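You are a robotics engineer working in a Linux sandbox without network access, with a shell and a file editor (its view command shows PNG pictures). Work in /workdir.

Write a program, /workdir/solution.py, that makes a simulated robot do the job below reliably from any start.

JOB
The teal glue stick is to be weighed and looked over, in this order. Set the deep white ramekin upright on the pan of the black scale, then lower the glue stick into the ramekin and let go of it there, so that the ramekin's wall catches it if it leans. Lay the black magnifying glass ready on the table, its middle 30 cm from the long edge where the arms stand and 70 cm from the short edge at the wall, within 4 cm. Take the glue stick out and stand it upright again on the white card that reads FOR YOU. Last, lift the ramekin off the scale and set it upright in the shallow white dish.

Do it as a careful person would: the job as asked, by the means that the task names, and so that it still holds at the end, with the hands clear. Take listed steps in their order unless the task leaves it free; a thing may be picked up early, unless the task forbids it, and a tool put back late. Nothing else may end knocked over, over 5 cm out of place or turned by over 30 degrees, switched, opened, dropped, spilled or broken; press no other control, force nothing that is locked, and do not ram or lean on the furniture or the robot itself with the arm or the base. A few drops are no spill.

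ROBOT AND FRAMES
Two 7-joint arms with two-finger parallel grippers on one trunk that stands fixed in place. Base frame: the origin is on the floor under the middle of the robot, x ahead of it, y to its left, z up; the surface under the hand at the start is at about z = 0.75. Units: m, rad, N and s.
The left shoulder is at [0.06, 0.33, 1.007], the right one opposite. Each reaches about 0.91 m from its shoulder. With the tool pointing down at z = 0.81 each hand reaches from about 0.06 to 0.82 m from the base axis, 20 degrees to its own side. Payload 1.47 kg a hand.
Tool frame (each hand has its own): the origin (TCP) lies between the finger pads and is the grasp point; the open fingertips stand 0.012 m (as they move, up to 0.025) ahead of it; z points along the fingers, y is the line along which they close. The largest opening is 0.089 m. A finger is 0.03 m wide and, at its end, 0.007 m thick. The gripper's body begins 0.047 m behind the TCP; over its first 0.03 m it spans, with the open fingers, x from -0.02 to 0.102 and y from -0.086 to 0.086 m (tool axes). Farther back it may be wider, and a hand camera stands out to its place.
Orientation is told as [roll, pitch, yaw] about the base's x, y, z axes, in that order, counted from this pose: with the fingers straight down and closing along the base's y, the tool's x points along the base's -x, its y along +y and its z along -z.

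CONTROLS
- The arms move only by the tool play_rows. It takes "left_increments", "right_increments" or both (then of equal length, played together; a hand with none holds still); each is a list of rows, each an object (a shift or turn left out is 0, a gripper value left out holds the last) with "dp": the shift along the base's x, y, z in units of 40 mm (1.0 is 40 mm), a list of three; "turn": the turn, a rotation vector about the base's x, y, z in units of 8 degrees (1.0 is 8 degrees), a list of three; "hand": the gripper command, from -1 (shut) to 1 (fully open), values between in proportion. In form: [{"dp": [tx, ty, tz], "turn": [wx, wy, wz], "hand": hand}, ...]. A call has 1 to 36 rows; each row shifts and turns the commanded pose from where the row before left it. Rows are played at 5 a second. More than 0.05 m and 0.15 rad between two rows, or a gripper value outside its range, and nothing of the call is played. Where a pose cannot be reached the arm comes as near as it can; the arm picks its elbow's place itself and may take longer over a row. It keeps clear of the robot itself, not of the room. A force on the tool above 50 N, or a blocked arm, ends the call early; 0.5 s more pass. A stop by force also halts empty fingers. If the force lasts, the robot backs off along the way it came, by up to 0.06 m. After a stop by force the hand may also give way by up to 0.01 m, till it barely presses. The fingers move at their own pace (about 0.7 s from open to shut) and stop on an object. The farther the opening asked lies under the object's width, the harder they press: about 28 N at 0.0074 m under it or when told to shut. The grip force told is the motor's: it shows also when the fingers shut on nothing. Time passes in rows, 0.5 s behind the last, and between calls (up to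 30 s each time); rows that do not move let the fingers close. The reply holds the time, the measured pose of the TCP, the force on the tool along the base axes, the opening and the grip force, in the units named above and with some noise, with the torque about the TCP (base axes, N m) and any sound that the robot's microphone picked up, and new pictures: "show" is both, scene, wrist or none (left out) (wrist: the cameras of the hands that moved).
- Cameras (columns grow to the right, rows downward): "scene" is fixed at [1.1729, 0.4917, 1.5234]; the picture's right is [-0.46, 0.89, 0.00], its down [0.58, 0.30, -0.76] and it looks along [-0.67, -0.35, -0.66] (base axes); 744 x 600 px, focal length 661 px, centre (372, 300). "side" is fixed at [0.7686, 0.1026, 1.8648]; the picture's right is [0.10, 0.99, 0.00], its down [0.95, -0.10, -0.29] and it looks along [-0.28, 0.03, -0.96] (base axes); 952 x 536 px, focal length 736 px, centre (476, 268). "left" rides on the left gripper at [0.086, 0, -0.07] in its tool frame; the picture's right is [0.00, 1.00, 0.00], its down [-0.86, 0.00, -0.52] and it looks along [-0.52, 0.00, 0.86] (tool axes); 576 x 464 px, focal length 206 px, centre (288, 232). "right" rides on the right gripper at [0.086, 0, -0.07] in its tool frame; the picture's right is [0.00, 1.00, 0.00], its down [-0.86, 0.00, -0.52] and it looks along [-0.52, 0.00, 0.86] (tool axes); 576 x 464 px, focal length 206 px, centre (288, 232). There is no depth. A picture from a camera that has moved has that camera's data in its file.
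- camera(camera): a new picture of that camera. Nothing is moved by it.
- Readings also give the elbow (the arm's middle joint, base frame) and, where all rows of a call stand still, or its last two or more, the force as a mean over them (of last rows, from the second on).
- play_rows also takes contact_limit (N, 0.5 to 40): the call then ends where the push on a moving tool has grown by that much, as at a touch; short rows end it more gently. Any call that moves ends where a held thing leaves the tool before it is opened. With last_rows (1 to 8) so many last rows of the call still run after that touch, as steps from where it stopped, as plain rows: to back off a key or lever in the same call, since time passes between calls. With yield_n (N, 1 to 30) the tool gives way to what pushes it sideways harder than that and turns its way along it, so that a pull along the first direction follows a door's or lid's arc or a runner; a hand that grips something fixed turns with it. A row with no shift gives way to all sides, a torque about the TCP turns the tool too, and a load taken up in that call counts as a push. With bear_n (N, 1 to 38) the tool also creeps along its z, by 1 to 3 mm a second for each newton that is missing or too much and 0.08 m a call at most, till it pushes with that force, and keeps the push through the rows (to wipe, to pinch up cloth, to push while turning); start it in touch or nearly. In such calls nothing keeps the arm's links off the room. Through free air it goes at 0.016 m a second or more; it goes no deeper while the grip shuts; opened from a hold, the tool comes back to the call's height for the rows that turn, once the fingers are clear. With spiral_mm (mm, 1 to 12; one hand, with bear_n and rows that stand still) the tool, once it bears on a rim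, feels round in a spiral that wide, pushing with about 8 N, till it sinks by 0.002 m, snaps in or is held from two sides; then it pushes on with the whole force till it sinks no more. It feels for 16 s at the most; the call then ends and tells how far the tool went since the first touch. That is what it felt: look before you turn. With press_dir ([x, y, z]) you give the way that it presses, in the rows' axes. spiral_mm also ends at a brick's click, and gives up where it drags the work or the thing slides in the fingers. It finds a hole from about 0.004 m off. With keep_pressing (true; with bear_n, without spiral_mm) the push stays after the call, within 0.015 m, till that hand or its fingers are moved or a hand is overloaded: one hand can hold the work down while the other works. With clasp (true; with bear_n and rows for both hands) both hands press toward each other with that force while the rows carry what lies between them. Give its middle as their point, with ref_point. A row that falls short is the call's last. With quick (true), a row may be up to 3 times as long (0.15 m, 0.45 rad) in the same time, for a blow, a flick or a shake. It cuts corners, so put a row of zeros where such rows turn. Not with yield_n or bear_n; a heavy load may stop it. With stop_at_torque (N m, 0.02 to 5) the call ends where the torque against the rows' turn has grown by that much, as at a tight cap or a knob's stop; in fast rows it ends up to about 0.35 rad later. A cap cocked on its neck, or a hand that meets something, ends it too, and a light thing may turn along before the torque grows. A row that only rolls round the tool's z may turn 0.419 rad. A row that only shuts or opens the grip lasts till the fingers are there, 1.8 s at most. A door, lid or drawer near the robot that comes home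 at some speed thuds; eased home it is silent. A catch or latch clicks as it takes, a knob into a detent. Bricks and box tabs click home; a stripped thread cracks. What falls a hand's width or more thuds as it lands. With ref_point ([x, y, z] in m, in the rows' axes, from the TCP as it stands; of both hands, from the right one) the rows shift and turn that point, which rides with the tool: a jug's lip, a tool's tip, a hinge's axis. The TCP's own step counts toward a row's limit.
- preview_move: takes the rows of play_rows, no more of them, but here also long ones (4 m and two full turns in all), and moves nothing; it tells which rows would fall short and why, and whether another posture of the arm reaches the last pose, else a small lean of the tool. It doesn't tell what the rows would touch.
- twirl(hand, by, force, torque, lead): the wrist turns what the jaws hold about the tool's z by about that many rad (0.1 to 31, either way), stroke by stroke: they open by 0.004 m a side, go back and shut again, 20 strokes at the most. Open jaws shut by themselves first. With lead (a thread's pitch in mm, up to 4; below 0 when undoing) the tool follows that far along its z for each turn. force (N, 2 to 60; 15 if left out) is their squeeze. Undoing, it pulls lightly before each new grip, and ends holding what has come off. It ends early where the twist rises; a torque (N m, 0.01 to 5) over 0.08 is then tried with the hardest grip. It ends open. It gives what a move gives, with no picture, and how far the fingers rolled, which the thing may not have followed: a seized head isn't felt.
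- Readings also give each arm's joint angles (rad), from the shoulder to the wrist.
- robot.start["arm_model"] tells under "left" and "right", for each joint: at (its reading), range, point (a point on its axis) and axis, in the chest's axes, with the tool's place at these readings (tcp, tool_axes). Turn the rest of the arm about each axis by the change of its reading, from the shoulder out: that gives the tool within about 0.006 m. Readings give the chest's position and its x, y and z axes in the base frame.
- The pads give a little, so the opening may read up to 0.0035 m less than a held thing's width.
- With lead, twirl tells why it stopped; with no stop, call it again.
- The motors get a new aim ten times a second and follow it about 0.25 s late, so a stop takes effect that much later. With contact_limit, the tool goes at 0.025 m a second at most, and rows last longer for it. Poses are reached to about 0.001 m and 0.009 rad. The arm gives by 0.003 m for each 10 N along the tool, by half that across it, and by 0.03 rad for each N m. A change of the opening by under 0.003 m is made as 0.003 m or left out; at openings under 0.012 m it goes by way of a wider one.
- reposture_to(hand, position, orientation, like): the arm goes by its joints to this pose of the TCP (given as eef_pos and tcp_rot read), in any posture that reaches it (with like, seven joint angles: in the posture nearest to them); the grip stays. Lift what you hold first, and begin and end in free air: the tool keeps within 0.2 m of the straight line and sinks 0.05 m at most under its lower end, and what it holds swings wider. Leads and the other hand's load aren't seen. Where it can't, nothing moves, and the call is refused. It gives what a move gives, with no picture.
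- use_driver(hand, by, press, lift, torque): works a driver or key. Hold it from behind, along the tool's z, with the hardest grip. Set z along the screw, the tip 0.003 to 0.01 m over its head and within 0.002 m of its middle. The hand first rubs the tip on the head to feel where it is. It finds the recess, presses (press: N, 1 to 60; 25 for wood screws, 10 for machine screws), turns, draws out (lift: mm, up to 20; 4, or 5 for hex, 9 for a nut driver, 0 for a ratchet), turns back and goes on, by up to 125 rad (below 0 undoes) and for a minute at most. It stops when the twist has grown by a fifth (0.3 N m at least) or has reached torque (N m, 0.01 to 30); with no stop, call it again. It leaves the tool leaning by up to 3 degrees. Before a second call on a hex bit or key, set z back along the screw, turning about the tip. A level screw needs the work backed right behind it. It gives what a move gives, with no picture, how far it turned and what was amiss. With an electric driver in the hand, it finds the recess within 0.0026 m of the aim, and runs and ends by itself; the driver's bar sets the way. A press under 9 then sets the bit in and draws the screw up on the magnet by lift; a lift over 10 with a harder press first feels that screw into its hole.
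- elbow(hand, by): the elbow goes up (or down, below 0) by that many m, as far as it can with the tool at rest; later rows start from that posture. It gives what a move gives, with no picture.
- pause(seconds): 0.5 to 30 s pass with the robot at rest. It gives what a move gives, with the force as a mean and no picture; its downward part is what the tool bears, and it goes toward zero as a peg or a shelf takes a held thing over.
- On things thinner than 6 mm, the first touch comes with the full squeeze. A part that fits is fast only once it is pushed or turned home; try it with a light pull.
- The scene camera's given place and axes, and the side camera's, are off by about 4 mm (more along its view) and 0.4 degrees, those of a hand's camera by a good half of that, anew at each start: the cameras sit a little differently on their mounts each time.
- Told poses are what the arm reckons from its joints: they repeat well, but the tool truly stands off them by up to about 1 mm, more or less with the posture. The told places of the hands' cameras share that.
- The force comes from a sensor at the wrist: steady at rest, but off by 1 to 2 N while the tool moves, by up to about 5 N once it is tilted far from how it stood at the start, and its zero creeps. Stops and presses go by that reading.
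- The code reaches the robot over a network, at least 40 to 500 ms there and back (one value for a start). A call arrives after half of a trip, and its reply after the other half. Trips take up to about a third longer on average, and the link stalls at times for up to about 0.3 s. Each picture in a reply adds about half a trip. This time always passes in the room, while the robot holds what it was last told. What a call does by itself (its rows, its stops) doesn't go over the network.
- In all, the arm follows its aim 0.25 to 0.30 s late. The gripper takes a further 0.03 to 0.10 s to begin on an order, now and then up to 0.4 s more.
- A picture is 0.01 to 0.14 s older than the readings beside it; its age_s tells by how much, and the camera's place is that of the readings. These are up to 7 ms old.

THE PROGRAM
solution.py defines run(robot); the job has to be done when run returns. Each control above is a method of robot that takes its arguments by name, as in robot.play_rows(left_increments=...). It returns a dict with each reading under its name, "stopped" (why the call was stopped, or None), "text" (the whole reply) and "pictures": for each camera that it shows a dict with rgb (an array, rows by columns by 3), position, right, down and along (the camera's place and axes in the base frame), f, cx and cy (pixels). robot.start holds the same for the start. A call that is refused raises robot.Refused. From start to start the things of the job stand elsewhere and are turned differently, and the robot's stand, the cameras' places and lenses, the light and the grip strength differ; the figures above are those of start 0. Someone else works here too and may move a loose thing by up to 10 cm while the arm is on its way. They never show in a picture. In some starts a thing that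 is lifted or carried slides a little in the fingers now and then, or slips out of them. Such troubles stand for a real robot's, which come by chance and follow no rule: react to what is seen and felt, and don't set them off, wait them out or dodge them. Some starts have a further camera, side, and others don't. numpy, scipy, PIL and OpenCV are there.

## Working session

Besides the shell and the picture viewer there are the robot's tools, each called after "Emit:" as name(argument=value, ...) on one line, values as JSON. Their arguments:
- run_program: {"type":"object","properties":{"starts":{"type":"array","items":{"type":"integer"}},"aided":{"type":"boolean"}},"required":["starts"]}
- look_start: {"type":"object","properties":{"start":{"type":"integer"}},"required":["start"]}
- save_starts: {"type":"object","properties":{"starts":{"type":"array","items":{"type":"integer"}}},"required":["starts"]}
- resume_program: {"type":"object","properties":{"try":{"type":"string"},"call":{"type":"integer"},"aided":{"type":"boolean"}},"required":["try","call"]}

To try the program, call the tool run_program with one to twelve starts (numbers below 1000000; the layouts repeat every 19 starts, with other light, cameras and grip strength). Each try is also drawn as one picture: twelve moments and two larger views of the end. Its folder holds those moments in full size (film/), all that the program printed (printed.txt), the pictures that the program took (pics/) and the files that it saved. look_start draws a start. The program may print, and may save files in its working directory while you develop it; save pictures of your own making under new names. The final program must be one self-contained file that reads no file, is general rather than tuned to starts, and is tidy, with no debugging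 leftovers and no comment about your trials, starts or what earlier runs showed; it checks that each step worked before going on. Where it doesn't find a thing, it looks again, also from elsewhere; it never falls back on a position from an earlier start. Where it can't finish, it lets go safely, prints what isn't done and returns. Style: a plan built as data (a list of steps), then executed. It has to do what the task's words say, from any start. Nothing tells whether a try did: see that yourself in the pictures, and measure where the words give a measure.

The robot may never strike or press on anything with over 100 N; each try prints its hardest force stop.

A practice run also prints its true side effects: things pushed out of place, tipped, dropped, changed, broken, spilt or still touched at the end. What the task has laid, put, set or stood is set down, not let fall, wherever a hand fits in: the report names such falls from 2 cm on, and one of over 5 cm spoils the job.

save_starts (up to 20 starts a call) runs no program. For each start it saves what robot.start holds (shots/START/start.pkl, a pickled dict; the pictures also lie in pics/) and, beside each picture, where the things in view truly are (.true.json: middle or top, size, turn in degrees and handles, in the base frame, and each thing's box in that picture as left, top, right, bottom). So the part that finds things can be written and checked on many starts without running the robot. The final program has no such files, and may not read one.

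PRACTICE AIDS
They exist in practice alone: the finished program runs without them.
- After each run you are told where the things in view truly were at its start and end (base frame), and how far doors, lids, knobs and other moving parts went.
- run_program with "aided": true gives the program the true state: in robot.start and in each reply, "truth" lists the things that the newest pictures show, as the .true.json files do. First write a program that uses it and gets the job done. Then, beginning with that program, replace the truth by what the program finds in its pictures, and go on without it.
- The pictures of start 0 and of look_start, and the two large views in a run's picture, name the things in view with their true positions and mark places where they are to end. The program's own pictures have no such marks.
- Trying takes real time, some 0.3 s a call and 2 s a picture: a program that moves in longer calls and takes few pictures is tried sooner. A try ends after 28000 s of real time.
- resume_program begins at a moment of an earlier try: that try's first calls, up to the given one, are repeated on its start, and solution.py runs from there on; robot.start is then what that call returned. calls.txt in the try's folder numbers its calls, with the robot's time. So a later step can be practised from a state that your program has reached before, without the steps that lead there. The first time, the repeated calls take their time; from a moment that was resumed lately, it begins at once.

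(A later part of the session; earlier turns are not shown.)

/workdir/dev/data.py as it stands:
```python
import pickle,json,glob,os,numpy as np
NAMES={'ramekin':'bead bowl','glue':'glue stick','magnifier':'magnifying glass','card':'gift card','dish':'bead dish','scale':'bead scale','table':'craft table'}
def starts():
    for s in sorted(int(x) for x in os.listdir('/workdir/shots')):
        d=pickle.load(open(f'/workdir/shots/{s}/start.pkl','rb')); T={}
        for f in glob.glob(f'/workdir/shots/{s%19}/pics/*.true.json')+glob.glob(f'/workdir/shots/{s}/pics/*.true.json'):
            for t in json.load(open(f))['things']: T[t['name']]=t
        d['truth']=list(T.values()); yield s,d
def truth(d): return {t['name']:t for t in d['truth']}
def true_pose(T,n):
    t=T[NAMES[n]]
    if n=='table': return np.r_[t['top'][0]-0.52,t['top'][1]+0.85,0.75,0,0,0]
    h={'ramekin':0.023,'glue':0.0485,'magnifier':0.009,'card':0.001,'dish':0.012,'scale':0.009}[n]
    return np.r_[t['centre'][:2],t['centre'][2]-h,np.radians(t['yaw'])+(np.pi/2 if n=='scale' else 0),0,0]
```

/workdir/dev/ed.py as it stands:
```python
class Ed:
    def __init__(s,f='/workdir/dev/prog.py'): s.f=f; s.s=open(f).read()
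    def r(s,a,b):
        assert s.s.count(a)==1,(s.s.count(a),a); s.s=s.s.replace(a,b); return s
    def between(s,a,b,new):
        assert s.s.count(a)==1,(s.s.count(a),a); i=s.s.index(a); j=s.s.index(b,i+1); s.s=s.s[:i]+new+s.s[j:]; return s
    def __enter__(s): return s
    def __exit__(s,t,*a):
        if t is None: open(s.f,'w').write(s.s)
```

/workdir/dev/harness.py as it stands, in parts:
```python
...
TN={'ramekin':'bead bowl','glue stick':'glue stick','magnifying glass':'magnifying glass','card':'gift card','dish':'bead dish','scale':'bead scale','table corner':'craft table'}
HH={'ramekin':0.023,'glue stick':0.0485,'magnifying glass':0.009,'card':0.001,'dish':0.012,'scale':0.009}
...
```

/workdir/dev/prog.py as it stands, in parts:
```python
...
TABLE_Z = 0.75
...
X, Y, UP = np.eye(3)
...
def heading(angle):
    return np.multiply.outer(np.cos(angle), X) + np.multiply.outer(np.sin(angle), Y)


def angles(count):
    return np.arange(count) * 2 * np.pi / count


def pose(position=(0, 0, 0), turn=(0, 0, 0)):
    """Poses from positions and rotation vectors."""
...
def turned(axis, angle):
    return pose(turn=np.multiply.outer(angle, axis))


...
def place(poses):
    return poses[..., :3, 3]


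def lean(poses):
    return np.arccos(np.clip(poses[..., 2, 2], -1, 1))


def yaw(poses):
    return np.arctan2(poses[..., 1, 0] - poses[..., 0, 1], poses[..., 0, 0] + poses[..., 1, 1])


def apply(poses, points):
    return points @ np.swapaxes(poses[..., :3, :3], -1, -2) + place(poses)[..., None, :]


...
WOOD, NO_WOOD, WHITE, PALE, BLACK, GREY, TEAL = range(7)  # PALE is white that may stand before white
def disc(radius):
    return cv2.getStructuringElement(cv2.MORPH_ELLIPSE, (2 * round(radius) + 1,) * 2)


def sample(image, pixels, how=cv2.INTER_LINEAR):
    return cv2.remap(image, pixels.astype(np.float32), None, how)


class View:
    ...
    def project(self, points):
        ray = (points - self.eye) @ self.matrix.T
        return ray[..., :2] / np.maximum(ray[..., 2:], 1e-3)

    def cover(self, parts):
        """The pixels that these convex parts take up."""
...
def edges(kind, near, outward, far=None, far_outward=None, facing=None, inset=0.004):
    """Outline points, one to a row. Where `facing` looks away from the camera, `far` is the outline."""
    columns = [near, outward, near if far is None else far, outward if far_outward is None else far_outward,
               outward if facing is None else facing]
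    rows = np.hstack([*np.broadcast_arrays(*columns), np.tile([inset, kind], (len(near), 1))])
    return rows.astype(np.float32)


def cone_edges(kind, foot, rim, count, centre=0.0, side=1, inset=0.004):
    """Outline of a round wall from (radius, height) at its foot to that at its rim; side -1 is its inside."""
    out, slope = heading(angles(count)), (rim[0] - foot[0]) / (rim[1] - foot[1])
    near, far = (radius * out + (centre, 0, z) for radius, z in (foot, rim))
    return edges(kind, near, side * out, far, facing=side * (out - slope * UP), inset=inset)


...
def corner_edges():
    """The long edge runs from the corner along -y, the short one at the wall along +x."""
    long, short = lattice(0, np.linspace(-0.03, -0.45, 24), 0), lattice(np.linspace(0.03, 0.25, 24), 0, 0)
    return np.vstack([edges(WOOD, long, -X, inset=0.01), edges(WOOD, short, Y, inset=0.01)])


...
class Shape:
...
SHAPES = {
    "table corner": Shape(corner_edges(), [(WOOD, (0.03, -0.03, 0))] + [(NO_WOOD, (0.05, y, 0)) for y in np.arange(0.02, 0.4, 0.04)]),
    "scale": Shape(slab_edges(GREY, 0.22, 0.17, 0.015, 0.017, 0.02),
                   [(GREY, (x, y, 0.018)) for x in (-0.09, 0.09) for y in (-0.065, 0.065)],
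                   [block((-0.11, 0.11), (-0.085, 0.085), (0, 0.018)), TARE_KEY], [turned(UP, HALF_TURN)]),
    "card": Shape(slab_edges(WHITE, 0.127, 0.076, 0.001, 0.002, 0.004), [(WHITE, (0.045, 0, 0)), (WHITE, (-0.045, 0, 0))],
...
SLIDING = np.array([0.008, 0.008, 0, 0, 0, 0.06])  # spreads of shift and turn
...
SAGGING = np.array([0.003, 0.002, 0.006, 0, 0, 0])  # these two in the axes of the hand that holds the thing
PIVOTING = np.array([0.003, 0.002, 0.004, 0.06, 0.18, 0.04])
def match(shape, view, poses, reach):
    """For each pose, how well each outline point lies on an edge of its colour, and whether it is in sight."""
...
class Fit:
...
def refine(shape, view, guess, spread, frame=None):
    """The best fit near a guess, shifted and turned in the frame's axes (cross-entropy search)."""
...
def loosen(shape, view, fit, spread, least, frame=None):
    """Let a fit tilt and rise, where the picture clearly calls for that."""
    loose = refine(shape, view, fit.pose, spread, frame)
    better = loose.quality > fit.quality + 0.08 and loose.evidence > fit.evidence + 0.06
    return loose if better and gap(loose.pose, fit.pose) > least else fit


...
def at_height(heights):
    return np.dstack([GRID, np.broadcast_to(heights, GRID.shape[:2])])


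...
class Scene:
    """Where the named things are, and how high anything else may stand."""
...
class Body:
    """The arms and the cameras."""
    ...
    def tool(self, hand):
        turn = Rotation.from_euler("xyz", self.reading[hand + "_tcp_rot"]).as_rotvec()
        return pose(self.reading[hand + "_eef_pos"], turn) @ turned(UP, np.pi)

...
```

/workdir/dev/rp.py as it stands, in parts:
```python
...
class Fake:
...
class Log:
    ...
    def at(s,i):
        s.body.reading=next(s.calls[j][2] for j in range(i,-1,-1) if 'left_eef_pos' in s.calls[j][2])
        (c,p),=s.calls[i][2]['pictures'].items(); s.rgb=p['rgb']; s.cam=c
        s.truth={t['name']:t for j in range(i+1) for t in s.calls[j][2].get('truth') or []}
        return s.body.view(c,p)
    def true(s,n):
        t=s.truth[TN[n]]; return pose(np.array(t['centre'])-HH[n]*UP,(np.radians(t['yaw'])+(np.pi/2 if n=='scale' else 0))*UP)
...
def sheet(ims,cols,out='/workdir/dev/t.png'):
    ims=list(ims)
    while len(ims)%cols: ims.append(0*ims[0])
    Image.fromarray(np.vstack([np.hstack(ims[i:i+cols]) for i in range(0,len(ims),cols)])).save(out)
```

View /workdir/dev/t.png

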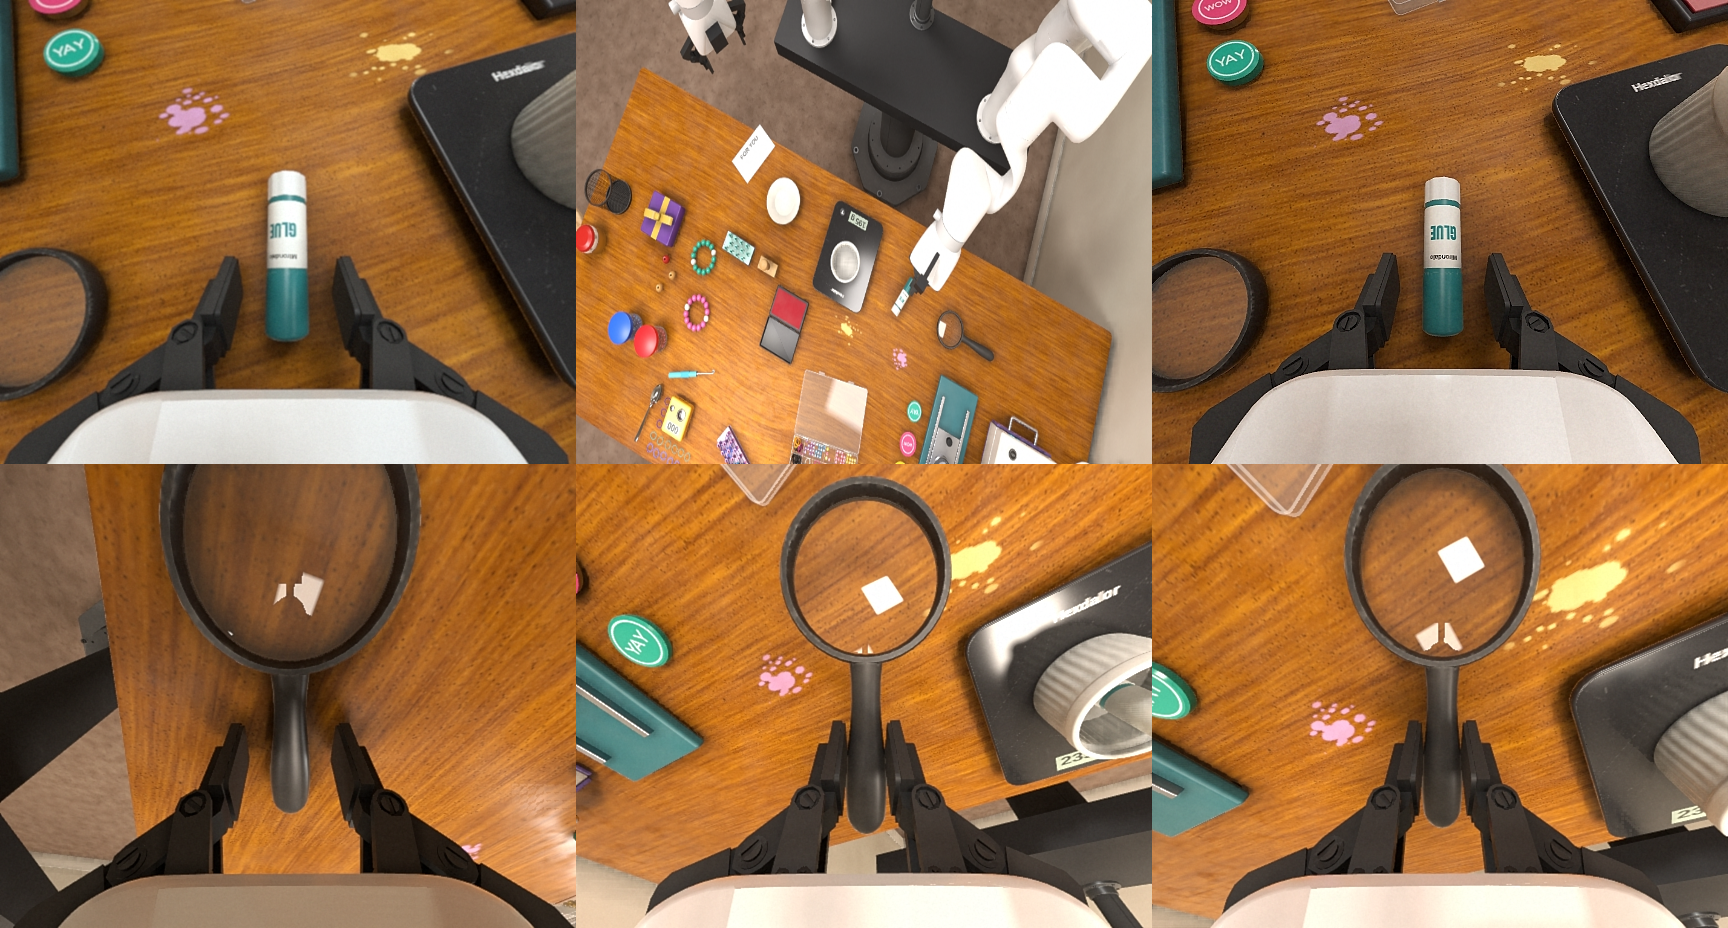

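```bash
cd /workdir; grep -H 'in hand magn' runs/*/trace.txt | sed -e 's/\[ */[/g; s/  */ /g; s/runs.//; s/.trace.txt//' | cut -c1-120; ls runs/*/log.pkl; grep -l -i 'slid\|slip' runs/*/* 2>/dev/null | head -20; ls runs/010_start3
```

```text
008_start0:[305|360] in hand magnifying glass [-36. -0. 28.] err [-2. 2. -4.] lean 0/2
008_start0:[311|365] in hand magnifying glass [-35. -0. 32.] err [-3. 2. -6.] lean 0/1
009_start0:[138|98] in hand magnifying glass [-35. -2. 23.] err [1. 1. 5.] lean 2/0
009_start0:[145|103] in hand magnifying glass [-35. -2. 26.] err [0. 0. 4.] lean 0/1
009_start11:[154|94] in hand magnifying glass [-37. -1. 24.] err [-0. 1. 3.] lean 3/1
009_start11:[161|99] in hand magnifying glass [-37. -2. 26.] err [-0. 0. 2.] lean 0/1
009_start5:[128|78] in hand magnifying glass [-36. -0. 23.] err [-1. 1. 3.] lean 3/0
009_start5:[136|83] in hand magnifying glass [-36. -0. 23.] err [0. 1. 3.] lean 2/1
010_start1:[213|138] in hand magnifying glass [-37. -2. 27.] err [-1. 0. -0.] lean 3/0
010_start1:[222|143] in hand magnifying glass [-36. -2. 30.] err [-1. 1. -1.] lean 0/1
010_start2:[218|137] in hand magnifying glass [-32. -1. 44.] err [-2. 1. -9.] lean 0/9
010_start2:[224|142] in hand magnifying glass [-37. -1. 24.] err [1. 1. 3.] lean 4/2
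010_start3:[190|119] in hand magnifying glass [-24. 1. 63.] err [-7. 3. -19.] lean 0/19
010_start3:[194|125] in hand magnifying glass [-21. 1. 69.] err [-10. 4. -23.] lean 0/23
010_start3:[202|130] in hand magnifying glass [-28. 0. 49.] err [-5. 2. -12.] lean 0/12
010_start3:[204|133] in hand magnifying glass [-28. 1. 50.] err [-5. 2. -12.] lean 0/12
010_start4:[181|117] in hand magnifying glass [-35. 1. 37.] err [-1. -0. -5.] lean 1/0
010_start4:[186|122] in hand magnifying glass [-35. 2. 37.] err [-2. -2. -5.] lean 0/1
010_start6:[141|82] in hand magnifying glass [-36. -1. 28.] err [-1. 1. -1.] lean 0/0
010_start6:[147|87] in hand magnifying glass [-36. -1. 27.] err [-1. 1. 0.] lean 0/0
010_start7:[150|81] in hand magnifying glass [-37. 1. 25.] err [0. 1. 1.] lean 3/0
010_start7:[156|86] in hand magnifying glass [-36. 1. 28.] err [-1. 0. -0.] lean 0/1
runs/006_start1/log.pkl
runs/006_start2/log.pkl
runs/006_start3/log.pkl
runs/006_start4/log.pkl
runs/007_start10/log.pkl
runs/007_start21/log.pkl
runs/007_start23/log.pkl
runs/007_start5/log.pkl
runs/007_start6/log.pkl
runs/007_start8/log.pkl
runs/008_start0/log.pkl
runs/009_start0/log.pkl
runs/009_start11/log.pkl
runs/009_start5/log.pkl
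runs/010_start1/log.pkl
runs/010_start2/log.pkl
runs/010_start3/log.pkl
runs/010_start4/log.pkl
runs/010_start6/log.pkl
runs/010_start7/log.pkl
runs/004_start11/printed.txt
runs/006_start1/log.pkl
runs/006_start2/log.pkl
runs/006_start3/log.pkl
runs/006_start4/log.pkl
runs/007_start10/log.pkl
runs/007_start21/log.pkl
runs/007_start23/log.pkl
runs/007_start5/log.pkl
runs/007_start6/log.pkl
runs/007_start8/log.pkl
runs/008_start0/log.pkl
runs/009_start0/log.pkl
runs/009_start11/log.pkl
runs/009_start5/log.pkl
runs/010_start1/log.pkl
runs/010_start1/printed.txt
runs/010_start1/trace.txt
runs/010_start2/log.pkl
runs/010_start2/printed.txt
calls.txt
film
film.png
log.pkl
pics
printed.txt
solution.py
trace.txt
```

```bash
cd /workdir/dev; cp prog.py prog_v1.py; cat > e1.py <<'EOF'
from ed import Ed
with Ed() as e:
    e.r('''    "table corner": Shape(corner_edges(), [(WOOD, (0.03, -0.03, 0))] + [(NO_WOOD, (0.05, y, 0)) for y in np.arange(0.02, 0.4, 0.04)]),
''','''    "table corner": Shape(corner_edges()),
''')
    e.r('WOOD, NO_WOOD, WHITE, PALE, BLACK, GREY, TEAL = range(7)','WOOD, WHITE, PALE, BLACK, GREY, TEAL = range(6)')
    e.r('np.stack([wood, 1 - wood, white,','np.stack([wood, white,')
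    e.r('''    def search(self, name, views, radius=np.inf):
        """Whether the views together show the thing, within the radius of where it was."""
''','''    def search_corner(self, views):
        """Whether a view shows both edges of the corner from which a table top best covers all the wood."""
        places, votes = at_height(TABLE_Z), 0
        for view in views:
            pixels = view.project(places)
            votes += (sample(view.kinds[WOOD], pixels) - 0.2) * sample(view.clear, pixels, cv2.INTER_NEAREST)
        covered = votes[:, ::-1].cumsum(1)[:, ::-1].cumsum(0)
        guess = pose(places[np.unravel_index(covered.argmax(), covered.shape)])
        fits = [refine(SHAPES["table corner"], view, guess, SLIDING * 1.5) for view in views]
        fits = [fit for fit in fits if fit.quality > 0.6 and fit.seen > 0.75]
        if fits:
            self.known["table corner"] = max(fits, key=lambda fit: fit.evidence / fit.doubt)
        return bool(fits)

    def search(self, name, views, radius=np.inf):
        """Whether the views together show the thing, within the radius of where it was."""
        if name == "table corner":
            return self.search_corner(views)
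''')
EOF
python e1.py; cat > o3.py <<'EOF'
from rp import *
import data,glob,os
def corner(T): return np.array([T['top'][0]-0.52,T['top'][1]+0.85,0.75])
def test(tag,views,T):
    sc=Scene(); places,votes=at_height(TABLE_Z),0
    for view in views:
        pixels=view.project(places); votes+=(sample(view.kinds[WOOD],pixels)-0.2)*sample(view.clear,pixels,cv2.INTER_NEAREST)
    c=votes[:,::-1].cumsum(1)[:,::-1].cumsum(0); g=places[np.unravel_index(c.argmax(),c.shape)]
    ok=sc.search('table corner',views); k=sc.known.get('table corner')
    return f"{tag} g{np.round((g-T)[:2]*1000)} "+(f"{np.round((place(k.pose)-T)[:2]*1000)} y{yaw(k.pose):.3f} q{k.quality:.2f} s{k.seen:.2f} d{k.doubt*1000:.0f}" if ok else 'NONE')
for run in sorted(glob.glob('../runs/009*')+glob.glob('../runs/010*')):
    L=Log(os.path.basename(run)); d=L.calls[0][2]; b=Body(Fake(d))
    views=[(c,b.view(c,p)) for c,p in d['pictures'].items()]
    for i in range(1,9):
        if L.calls[i][0]=='camera': v=L.at(i); views.append((L.cam,v))
    T=corner(L.truth['craft table'])
    print(run[8:],test('all',[v for c,v in views],T),'|',test('noside',[v for c,v in views if c!='side'],T))
for s,d in data.starts():
    if s>18: continue
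    b=Body(Fake(d)); T=data.true_pose(data.truth(d),'table')[:3]
    views=[(c,b.view(c,p)) for c,p in d['pictures'].items()]
    print(s,test('all',[v for c,v in views],T),'|',test('noside',[v for c,v in views if c!='side'],T))
EOF
python o3.py
```

```text
009_start0 all g[0. 0.] [0. 2.] y0.002 q0.74 s1.00 d4 | noside g[0. 0.] [0. 2.] y0.002 q0.74 s1.00 d4
009_start11 all g[0. 5.] [ 1. -1.] y0.000 q0.81 s1.00 d3 | noside g[0. 0.] [ 1. -1.] y0.000 q0.81 s1.00 d3
009_start5 all g[-5. 10.] [-1.  1.] y0.003 q0.72 s1.00 d3 | noside g[-5.  0.] [-1.  1.] y0.003 q0.72 s1.00 d3
010_start1 all g[ 0. -5.] [-1. -3.] y0.002 q0.72 s1.00 d4 | noside g[ 0. -5.] [-1. -3.] y0.002 q0.72 s1.00 d4
010_start2 all g[ 0. -5.] [1. 2.] y-0.002 q0.76 s1.00 d3 | noside g[ 0. -5.] [1. 2.] y-0.002 q0.76 s1.00 d3
010_start3 all g[-5.  5.] [1. 0.] y0.000 q0.75 s1.00 d4 | noside g[-5. -5.] [1. 0.] y0.000 q0.75 s1.00 d4
010_start4 all g[-5. -5.] [-1. -0.] y-0.000 q0.82 s1.00 d3 | noside g[ 0. -5.] [-1. -0.] y-0.000 q0.82 s1.00 d3
010_start6 all g[-5.  0.] [-1. -1.] y0.001 q0.77 s1.00 d3 | noside g[-5.  0.] [-1. -1.] y0.001 q0.77 s1.00 d3
010_start7 all g[0. 0.] [-0.  0.] y0.001 q0.75 s1.00 d3 | noside g[ 0. -5.] [-0.  0.] y0.002 q0.75 s1.00 d3
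0 all g[0. 0.] NONE | noside g[0. 0.] NONE
1 all g[ 0. -5.] [-1. -3.] y0.001 q0.69 s0.77 d5 | noside g[ 0. -5.] [-1. -3.] y0.001 q0.69 s0.77 d5
2 all g[ 0. -5.] [2. 0.] y-0.000 q0.73 s0.85 d5 | noside g[ 0. -5.] [2. 0.] y-0.000 q0.73 s0.85 d5
3 all g[-5.  5.] [1. 8.] y0.001 q0.78 s1.00 d20 | noside g[ -5. -10.] NONE
4 all g[-5. -5.] [-1. -0.] y-0.000 q0.82 s1.00 d3 | noside g[ 0. -5.] [-1. -0.] y-0.000 q0.82 s1.00 d3
5 all g[-5. 10.] [-1. -3.] y0.003 q0.70 s0.81 d5 | noside g[-5. -5.] [-1. -3.] y0.003 q0.70 s0.81 d5
6 all g[-5.  0.] [-1. -1.] y0.001 q0.77 s1.00 d3 | noside g[-5.  0.] [-1. -1.] y0.001 q0.77 s1.00 d3
7 all g[ 0. -5.] [-2. -1.] y0.004 q0.80 s1.00 d19 | noside g[ 0. -5.] [ 10. -34.] y-0.004 q0.76 s1.00 d21
8 all g[ 0. -5.] [-2. -1.] y0.002 q0.80 s0.85 d4 | noside g[ 0. -5.] [-2. -1.] y0.002 q0.80 s0.85 d4
9 all g[0. 0.] NONE | noside g[ 0. -5.] NONE
10 all g[ 0. -5.] [-2. -6.] y0.000 q0.79 s1.00 d19 | noside g[-5.  0.] NONE
11 all g[0. 5.] [ 2. -4.] y-0.003 q0.77 s0.98 d5 | noside g[0. 0.] [ 2. -4.] y-0.003 q0.77 s0.98 d5
12 all g[-5. -5.] [ 5. -1.] y-0.007 q0.76 s0.85 d5 | noside g[-5. -5.] [ 5. -1.] y-0.007 q0.76 s0.85 d5
13 all g[ 0. 10.] [ 2. -0.] y-0.007 q0.77 s0.77 d5 | noside g[ 0. -5.] [ 2. -1.] y-0.006 q0.77 s0.77 d5
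14 all g[0. 0.] NONE | noside g[ 0. -5.] NONE
15 all g[-5.  0.] [ -4. -14.] y0.001 q0.73 s0.90 d22 | noside g[0. 0.] [ -4. -14.] y0.000 q0.73 s0.90 d22
16 all g[0. 0.] NONE | noside g[0. 5.] NONE
17 all g[0. 0.] [1. 2.] y-0.000 q0.78 s1.00 d4 | noside g[0. 0.] [1. 2.] y-0.000 q0.78 s1.00 d4
18 all g[-5.  0.] [ 0. -7.] y0.001 q0.75 s1.00 d5 | noside g[  0. -10.] [ 0. -7.] y0.001 q0.75 s1.00 d5
```

```bash
cd /workdir/dev; cat > mkhand.py <<'EOF'
from rp import *
import glob,os,re
cases=[]
for run in sorted(glob.glob('../runs/009*')+glob.glob('../runs/01*')):
    if not os.path.exists(run+'/log.pkl'): continue
    L=Log(os.path.basename(run))
    if not L.calls[0][2].get('truth'): continue
    for l in open(run+'/trace.txt'):
        m=re.match(r'\[\d+\|(\d+)\] in hand ([a-z ]+) \[',l)
        if not m: continue
        n,thing=int(m[1]),m[2]
        shut=next(j for j in range(n,0,-1) if L.calls[j][0]=='play_rows' and any(isinstance(v,list) and v==[{'hand':-1.0}] for v in L.calls[j][1].values()))
        hand='left' if 'left_increments' in L.calls[shut][1] else 'right'
        last=next(j for j in range(n,0,-1) if L.calls[j][0]=='play_rows')
        pic=next(j for j in range(last,n+1) if L.calls[j][0]=='camera')
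        L.at(shut-1); t0=L.truth[TN[thing]]
        if t0['tilt']>3: continue
        p0=L.true(thing); L.body.reading=L.calls[shut][2]; grip=inv(p0)@L.body.tool(hand)
        v=L.at(pic); assert L.cam==hand
        cases.append(dict(tag=f'{run[8:]}:{pic}',thing=thing,view=v,rgb=L.rgb,tool=L.body.tool(hand),grip=grip,truth=L.truth[TN[thing]],others={k:L.true(k) for k in ('dish','card','scale','ramekin') if k!=thing}))
pickle.dump(cases,open('hand.pkl','wb')); print(len(cases))
EOF
python mkhand.py; cat > o4.py <<'EOF'
from rp import *
import sys
cases=pickle.load(open('hand.pkl','rb'))
def err(c,f):
    e=(apply(f.pose,HH[c['thing']]*UP[None])[0]-c['truth']['centre'])*1000
    return f"{norm(e[:2]):3.0f} {e[2]:3.0f} l{np.degrees(lean(f.pose)):2.0f} q{f.quality:.2f}"
def A(c,view):
    shape=SHAPES[c['thing']]; tool=c['tool']; prior=tool@inv(c['grip'])
    return loosen(shape,view,refine(shape,view,prior,SAGGING,tool),PIVOTING,0.002,tool)
def masked(c):
    v=copy.copy(c['view']); shape=SHAPES[c['thing']]; prior=c['tool']@inv(c['grip'])
    bg=v.cover([apply(c['others'][n],p) for n in ('dish',) for p in SHAPES[n].parts])
    bg=cv2.dilate(bg,disc(3)) & (1-cv2.erode(v.cover([apply(prior,np.vstack(shape.parts))]),disc(4)))
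    v.clear=v.clear&(1-bg); return v
def B(c,view):
    shape=SHAPES[c['thing']]; tool=c['tool']; prior=tool@inv(c['grip'])
    pads=tool@pose(-0.015*UP)
    sag=refine(shape,view,prior,SAGGING*0.6,pads)
    fits=[refine(shape,view,pads@turned(Y,a)@inv(pads)@prior,PIVOTING*[0.6,0.6,0.6,0.5,0.5,0.5],pads) for a in (0,0.25,-0.25,0.5,-0.5)]
    best=max(fits,key=lambda f:f.evidence)
    return best if best.evidence>sag.evidence+0.04 else sag
for c in cases:
    if c['thing'][0]!=sys.argv[1]: continue
    prior=Fit(c['tool']@inv(c['grip']),0,0,0)
    print(c['tag'][2:].replace('start',''),'tilt',c['truth']['tilt'],'prior',err(c,prior)[:8],'| A',err(c,A(c,c['view'])),'| Am',err(c,A(c,masked(c))),'| Bm',err(c,B(c,masked(c))))
EOF
python o4.py r; python o4.py m
```

```text
85
9_0:39 tilt 0 prior   2   1  | A   1   3 l 0 q0.64 | Am   1   4 l 0 q0.75 | Bm   2   5 l 0 q0.74
9_0:44 tilt 0 prior   2   1  | A   1   3 l 0 q0.72 | Am   0   3 l 0 q0.66 | Bm   2   5 l 0 q0.59
9_0:166 tilt 0 prior   4  -0  | A   1  -1 l 0 q0.60 | Am   1  -1 l 0 q0.62 | Bm   1  -0 l 0 q0.63
9_0:171 tilt 1 prior   4  -0  | A  11   1 l 7 q0.71 | Am   2  -1 l 0 q0.65 | Bm   4   0 l 0 q0.67
9_11:25 tilt 5 prior   4   0  | A   1   2 l 0 q0.78 | Am   1   2 l 0 q0.78 | Bm   1   1 l 0 q0.78
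9_11:30 tilt 2 prior   4   1  | A   1   1 l 4 q0.76 | Am   1   1 l 4 q0.76 | Bm   1   1 l 4 q0.77
9_11:148 tilt 0 prior   1   1  | A   1  -1 l 0 q0.60 | Am   2   1 l 0 q0.73 | Bm   1  -1 l 0 q0.66
9_11:153 tilt 1 prior   1  -0  | A  12   7 l 0 q0.69 | Am   2   1 l 0 q0.79 | Bm   3   1 l 0 q0.74
9_5:25 tilt 0 prior   1  -0  | A   1   1 l 0 q0.78 | Am   1   1 l 0 q0.78 | Bm   1   2 l 0 q0.79
9_5:30 tilt 0 prior   1   0  | A   0   1 l 0 q0.73 | Am   0   1 l 0 q0.73 | Bm   1   2 l 0 q0.73
9_5:132 tilt 0 prior   2  -0  | A   1   0 l 0 q0.58 | Am   4   2 l 0 q0.79 | Bm   2   1 l 0 q0.76
9_5:137 tilt 0 prior   2  -1  | A   5  -3 l 0 q0.63 | Am   4   2 l 0 q0.81 | Bm   4   2 l 0 q0.81
0_1:51 tilt 0 prior   2  -0  | A   1   0 l 0 q0.77 | Am   1   0 l 0 q0.77 | Bm   1   1 l 0 q0.77
0_1:56 tilt 0 prior   2  -0  | A   1   0 l 0 q0.72 | Am   1   0 l 0 q0.72 | Bm   1   0 l 0 q0.74
0_1:192 tilt 1 prior   2   0  | A   1  -1 l 0 q0.61 | Am   1  -1 l 0 q0.72 | Bm   1  -1 l 0 q0.71
0_1:197 tilt 1 prior   2  -0  | A   1  -0 l 0 q0.59 | Am   1   0 l 0 q0.74 | Bm   1  -0 l 0 q0.77
0_2:25 tilt 1 prior   4  -0  | A   2  -0 l 0 q0.78 | Am   2  -0 l 0 q0.78 | Bm   2  -1 l 0 q0.78
0_2:30 tilt 2 prior   5  -0  | A   1  -1 l 0 q0.77 | Am   1  -1 l 0 q0.77 | Bm   1  -1 l 0 q0.77
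0_2:191 tilt 1 prior   3   2  | A   2  -1 l 0 q0.61 | Am   3  -0 l 0 q0.79 | Bm   3   0 l 0 q0.79
0_2:196 tilt 1 prior   3   1  | A  12   1 l 6 q0.73 | Am   3  -1 l 0 q0.78 | Bm   3  -1 l 0 q0.78
0_2:206 tilt 7 prior   3   2  | A   1  -1 l 6 q0.55 | Am   5   2 l 6 q0.81 | Bm   4   1 l 6 q0.83
0_2:211 tilt 7 prior   3   2  | A   0  -1 l 6 q0.56 | Am   3   0 l 6 q0.81 | Bm   3   1 l 6 q0.76
0_3:39 tilt 0 prior   4  -0  | A   0  -0 l 0 q0.83 | Am   0  -0 l 0 q0.83 | Bm   2   0 l 0 q0.79
0_3:44 tilt 0 prior   3   0  | A   0  -0 l 0 q0.79 | Am   0  -0 l 0 q0.79 | Bm   1   0 l 0 q0.77
0_3:187 tilt 0 prior   2  -0  | A   3   2 l 0 q0.52 | Am   4   2 l 0 q0.77 | Bm   4   2 l 0 q0.77
0_3:192 tilt 0 prior   3   1  | A   1   1 l 0 q0.68 | Am   0   0 l 0 q0.67 | Bm   1   1 l 2 q0.70
0_4:30 tilt 0 prior   2   0  | A   1   0 l 0 q0.69 | Am   1   1 l 0 q0.74 | Bm   1   1 l 0 q0.74
0_4:35 tilt 1 prior   1   0  | A   1   1 l 0 q0.60 | Am   1  -0 l 0 q0.59 | Bm   1   2 l 0 q0.58
0_4:196 tilt 0 prior   2   0  | A   2   0 l 0 q0.65 | Am   2   1 l 0 q0.87 | Bm   2   1 l 0 q0.87
0_4:201 tilt 0 prior   2   0  | A  11   3 l 7 q0.76 | Am   0   0 l 0 q0.79 | Bm   1   0 l 0 q0.79
0_4:211 tilt 9 prior   1   0  | A   1   0 l 9 q0.61 | Am   1   0 l 9 q0.75 | Bm   2   1 l 9 q0.79
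0_4:216 tilt 3 prior   2   0  | A   1  -0 l 3 q0.61 | Am   1  -0 l 3 q0.70 | Bm   2   0 l 3 q0.76
0_4:224 tilt 3 prior   2   0  | A   2   0 l 3 q0.55 | Am   1   0 l 3 q0.72 | Bm   2   0 l 3 q0.81
0_6:25 tilt 0 prior   3  -0  | A   1  -1 l 0 q0.83 | Am   1  -1 l 0 q0.83 | Bm   0   0 l 0 q0.84
0_6:30 tilt 0 prior   2   0  | A   1   1 l 0 q0.79 | Am   1   1 l 0 q0.79 | Bm   1   0 l 0 q0.78
0_7:25 tilt 0 prior   3   0  | A   1  -0 l 0 q0.80 | Am   1  -0 l 0 q0.80 | Bm   1  -0 l 0 q0.78
0_7:30 tilt 0 prior   3   1  | A   1   0 l 0 q0.74 | Am   1   0 l 0 q0.74 | Bm   1   0 l 0 q0.74
9_0:98 tilt 0 prior   0   2  | A   0   3 l 0 q0.66 | Am   0   3 l 0 q0.66 | Bm   1   5 l 2 q0.77
9_0:103 tilt 1 prior   0   3  | A   1   6 l 2 q0.61 | Am   1   6 l 2 q0.61 | Bm   1   5 l 2 q0.62
9_11:94 tilt 1 prior   0   1  | A   1   2 l 3 q0.81 | Am   1   2 l 3 q0.81 | Bm   1   2 l 3 q0.81
9_11:99 tilt 1 prior   0   3  | A   1   3 l 3 q0.68 | Am   1   3 l 3 q0.68 | Bm   1   2 l 2 q0.68
9_5:78 tilt 0 prior   1   0  | A   0   2 l 3 q0.75 | Am   0   2 l 3 q0.75 | Bm   0   2 l 3 q0.76
9_5:83 tilt 1 prior   2   2  | A   1   3 l 2 q0.63 | Am   1   3 l 2 q0.63 | Bm   2   3 l 4 q0.63
0_1:138 tilt 0 prior   1   0  | A   1  -0 l 3 q0.77 | Am   1  -0 l 3 q0.77 | Bm   2   0 l 2 q0.80
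0_1:143 tilt 1 prior   1   2  | A   2  -4 l 3 q0.55 | Am   2  -4 l 3 q0.55 | Bm   1   1 l 3 q0.61
0_2:137 tilt 9 prior   3   8  | A   2  -9 l 0 q0.64 | Am   2  -9 l 0 q0.64 | Bm   2   2 l11 q0.76
0_2:142 tilt 2 prior   1   2  | A   1   3 l 4 q0.62 | Am   1   3 l 4 q0.62 | Bm   1   3 l 4 q0.64
0_3:119 tilt 19 prior   4  16  | A   8 -20 l 0 q0.72 | Am   8 -20 l 0 q0.72 | Bm   0   1 l21 q0.76
0_3:125 tilt 23 prior   5  19  | A   8 -15 l 9 q0.69 | Am   8 -15 l 9 q0.69 | Bm   0   1 l25 q0.75
0_3:130 tilt 12 prior   2  10  | A   5 -11 l 0 q0.62 | Am   5 -11 l 0 q0.62 | Bm   1   2 l14 q0.73
0_3:133 tilt 12 prior   2  10  | A   5 -12 l 0 q0.62 | Am   5 -12 l 0 q0.62 | Bm   1   1 l14 q0.71
0_4:117 tilt 0 prior   0   0  | A   1  -5 l 1 q0.61 | Am   1  -5 l 1 q0.61 | Bm   1  -5 l 1 q0.61
0_4:122 tilt 1 prior   1   0  | A   2  -5 l 0 q0.55 | Am   2  -5 l 0 q0.55 | Bm   1  -3 l 0 q0.50
0_6:82 tilt 0 prior   1  -0  | A   2  -1 l 0 q0.69 | Am   2  -1 l 0 q0.69 | Bm   1   1 l 2 q0.74
0_6:87 tilt 0 prior   1  -0  | A   2   0 l 0 q0.57 | Am   2   0 l 0 q0.57 | Bm   1   2 l 2 q0.61
0_7:81 tilt 0 prior   0   1  | A   1   0 l 2 q0.74 | Am   1   0 l 2 q0.74 | Bm   1   1 l 3 q0.77
0_7:86 tilt 1 prior   1   2  | A   2   2 l 3 q0.63 | Am   2   2 l 3 q0.63 | Bm   0   1 l 2 q0.66
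```

```bash
cd /workdir/dev; cat > o5.py <<'EOF'
from rp import *
cases=[c for c in pickle.load(open('hand.pkl','rb')) if c['thing']=='ramekin']
def err(c,f):
    e=(apply(f.pose,HH[c['thing']]*UP[None])[0]-c['truth']['centre'])*1000
    return norm(e[:2]),abs(e[2]),abs(np.degrees(lean(f.pose))-c['truth']['tilt'])
def whole(c):
    v=copy.copy(c['view']); v.clear=v.clear&(1-cv2.dilate(v.cover([apply(c['others']['dish'],p) for p in SHAPES['dish'].parts]),disc(3))); return v
def band(c):
    v=copy.copy(c['view']); m=v.cover([apply(c['others']['dish'],np.vstack(SHAPES['dish'].parts))])
    v.clear=v.clear&(1-(cv2.dilate(m,disc(3))-cv2.erode(m,disc(3)))); return v
def B(c,view,shape):
    tool=c['tool']; prior=tool@inv(c['grip']); pads=tool@pose(-0.015*UP)
    sag=refine(shape,view,prior,SAGGING,pads)
    fits=[refine(shape,view,pads@turned(Y,a)@inv(pads)@prior,np.array([2,1.2,2.5,30,90,20])/1000,pads) for a in (0,0.25,-0.25)]
    best=max(fits,key=lambda f:f.evidence)
    return best if best.evidence>sag.evidence+0.04 else sag
S=SHAPES['ramekin']
def rim(n,kind=WHITE):
    out=heading(angles(n)); return np.vstack([cone_edges(kind,(0.0427,0.001),(0.045,0.0457),48,inset=0.003),edges(WHITE,0.0406*out+0.0457*UP,-out,inset=0.002)])
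shapes={'12':S,'24':replace(S,outline=rim(24)),'48':replace(S,outline=rim(48)),'24p':replace(S,outline=rim(24,PALE))}
for sn,shape in shapes.items():
    for mn,m in (('none',lambda c:c['view']),('whole',whole),('band',band)):
        E=np.array([err(c,B(c,m(c),shape)) for c in cases]); dish=np.array([norm(np.array(c['truth']['centre'])[:2]-place(c['others']['dish'])[:2])<0.03 for c in cases]); hov=np.array([c['truth']['centre'][2]>0.81 for c in cases])
        print(sn,mn,'dish hover',np.round(E[dish&hov].mean(0),1),np.round(E[dish&hov].max(0),1),'dish down',np.round(E[dish&~hov].max(0),1),'scale',np.round(E[~dish].mean(0),1),np.round(E[~dish].max(0),1),flush=True)
EOF
python o5.py
```

```text
12 none dish hover [1.3 0.8 0.5] [2.8 1.6 1.4] dish down [12.2  6.7  6.3] scale [0.9 1.1 1. ] [2.4 3.4 6.3]
12 whole dish hover [2.4 0.9 0.5] [5.5 1.9 1.4] dish down [4.  1.9 1.3] scale [0.9 1.1 0.6] [1.8 4.9 5. ]
12 band dish hover [1.4 0.7 0.5] [3.1 1.7 1.4] dish down [11.7  4.3  8.3] scale [0.9 1.  0.8] [1.6 3.8 5. ]
24 none dish hover [1.5 0.7 0.5] [2.8 1.5 1.4] dish down [10.6  5.5  3.6] scale [0.9 0.9 0.4] [1.9 3.3 1.9]
24 whole dish hover [2.2 0.8 0.5] [3.7 1.9 1.4] dish down [4.4 2.1 1.3] scale [0.9 1.  0.4] [1.9 4.8 1.9]
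24 band dish hover [1.4 0.7 0.5] [3.1 1.7 1.4] dish down [9.5 4.1 2.7] scale [0.9 0.9 0.4] [1.9 3.3 1.9]
48 none dish hover [1.5 0.9 0.5] [3.3 1.5 1.4] dish down [8.9 4.  3.8] scale [1.  1.  0.4] [1.8 4.5 1.9]
48 whole dish hover [2.5 0.9 0.5] [5.6 1.8 1.4] dish down [5.  2.4 1.3] scale [1.  1.  0.4] [1.8 4.4 1.9]
48 band dish hover [1.6 0.9 0.5] [3.5 1.5 1.4] dish down [4.3 1.6 2.6] scale [1.  1.  0.4] [1.8 4.4 1.9]
24p none dish hover [1.8 0.8 0.5] [3.4 1.6 1.4] dish down [3.7 1.9 1.3] scale [0.9 1.  0.4] [1.9 4.1 1.9]
24p whole dish hover [2.1 0.9 0.5] [3.6 1.8 1.4] dish down [4.7 2.3 1.3] scale [0.9 1.  0.4] [1.9 5.1 1.9]
24p band dish hover [1.9 0.9 0.5] [3.4 1.7 1.4] dish down [3.9 2.  1.3] scale [0.9 1.  0.4] [1.9 4.3 1.9]
```

```bash
cd /workdir/dev; cat > v1.py <<'EOF'
from rp import *
ims=[]
L=Log('010_start6')
for i in (124,130,148,162):
    v=L.at(i); ims.append(L.rgb); print(L.truth['glue stick'])
print(L.truth['bead scale'],L.truth['bead dish'])
sheet(ims,2)
EOF
python v1.py; cat o2.py
```

```text
{'name': 'glue stick', 'centre': [0.509, -0.174, 0.773], 'size': [0.025, 0.024, 0.097], 'yaw': -141.0, 'tilt': 103, 'foot_top_z': [0.748, 0.798]}
{'name': 'glue stick', 'centre': [0.509, -0.174, 0.773], 'size': [0.025, 0.024, 0.097], 'yaw': -141.0, 'tilt': 103, 'foot_top_z': [0.748, 0.798]}
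{'name': 'glue stick', 'centre': [0.536, -0.185, 0.771], 'size': [0.025, 0.024, 0.097], 'yaw': -37.0, 'tilt': 101, 'foot_top_z': [0.747, 0.796]}
{'name': 'glue stick', 'centre': [0.54, -0.19, 0.763], 'size': [0.025, 0.024, 0.097], 'yaw': -48.0, 'tilt': 90, 'foot_top_z': [0.746, 0.78]}
{'name': 'bead scale', 'centre': [0.56, -0.06, 0.759], 'size': [0.17, 0.22, 0.018], 'yaw': -90.0, 'tilt': 0, 'foot_top_z': [0.75, 0.768]} {'name': 'bead dish', 'centre': [0.574, -0.253, 0.762], 'size': [0.11, 0.11, 0.024], 'yaw': 3.0, 'tilt': 0, 'foot_top_z': [0.75, 0.774]}
import sys; sys.path.insert(0,'/workdir/dev')
from rp import *
L=Log('009_start0'); L.at(8); sc=Scene(); sc.clutter=L.maps[-1]
for n in NAMES[1:]: sc.known[n]=Fit(L.true(n),1,1,0.001)
sc.known['table corner']=Fit(pose((0.4,0.89,0.75)),1,1,0.001)
sc.known['ramekin']=Fit(pose((0.578,0.04,0.768)),1,1,0.001)
def best(step):
    o=[]
    for hand in HANDS:
        cost,grips=grasps(sc,hand,step.thing,np.zeros(6)); rolls=posture(hand,sc[step.thing]@grips)[:,3]
        more,goals=landings(sc,hand,step,grips,rolls); tot=cost[:,None]+more.reshape(len(grips),-1); i,j=np.unravel_index(tot.argmin(),tot.shape)
        o.append((tot[i,j],hand,cost[i],lean(sc[step.thing]@grips[i]),lean(goals[j]@grips[i])))
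    return min(o)
G='glue stick'
def show(step):
    c,h,c0,l0,l1=best(step)
    if c<UNFIT: return f"{h[0]}{c:3.0f}({l0:.1f},{l1:.1f})"
    return next(('SL' if s.lying else 'S' for s in stopovers(sc,step.thing) if best(s)[0]<UNFIT),'NONE')
print(np.array([s.spot[:2] for s in stopovers(sc,G)]).ravel())
for name,centre,tilt,zz in (('lean55',(0.578,0.04),0.96,0.776),('lean62',(0.578,0.04),1.08,0.776),('across',(0.578,0.04),np.pi/2,0.814)):
    r=[]
    for a in angles(8):
        back=0.028 if tilt<1.5 else 0.0485
        sc.known[G]=Fit(pose(np.r_[centre,zz+0.0125*np.sin(tilt)]-back*heading(a))@turned(UP,a)@turned(Y,tilt),1,1,0.001); r.append(show(PLAN[3]))
    print(name,*r)
for step,places in ((PLAN[1],[(0.5,0.2,0.75),(0.7,0.2,0.75),(0.78,0.2,0.75),(0.5,0.07,0.768),(0.5,-0.22,0.75)]),(PLAN[3],[(0.52,-0.03,0.768),(0.5,-0.22,0.75),(0.56,-0.31,0.752),(0.55,0.2,0.75)])):
    for p in places:
        r=[]
        for a in angles(8):
            sc.known[G]=Fit(pose(np.array(p)+0.0125*UP-0.0485*heading(a))@turned(UP,a)@turned(Y,np.pi/2),1,1,0.001); r.append(show(step))
        print(step.target,p,*r,flush=True)
```

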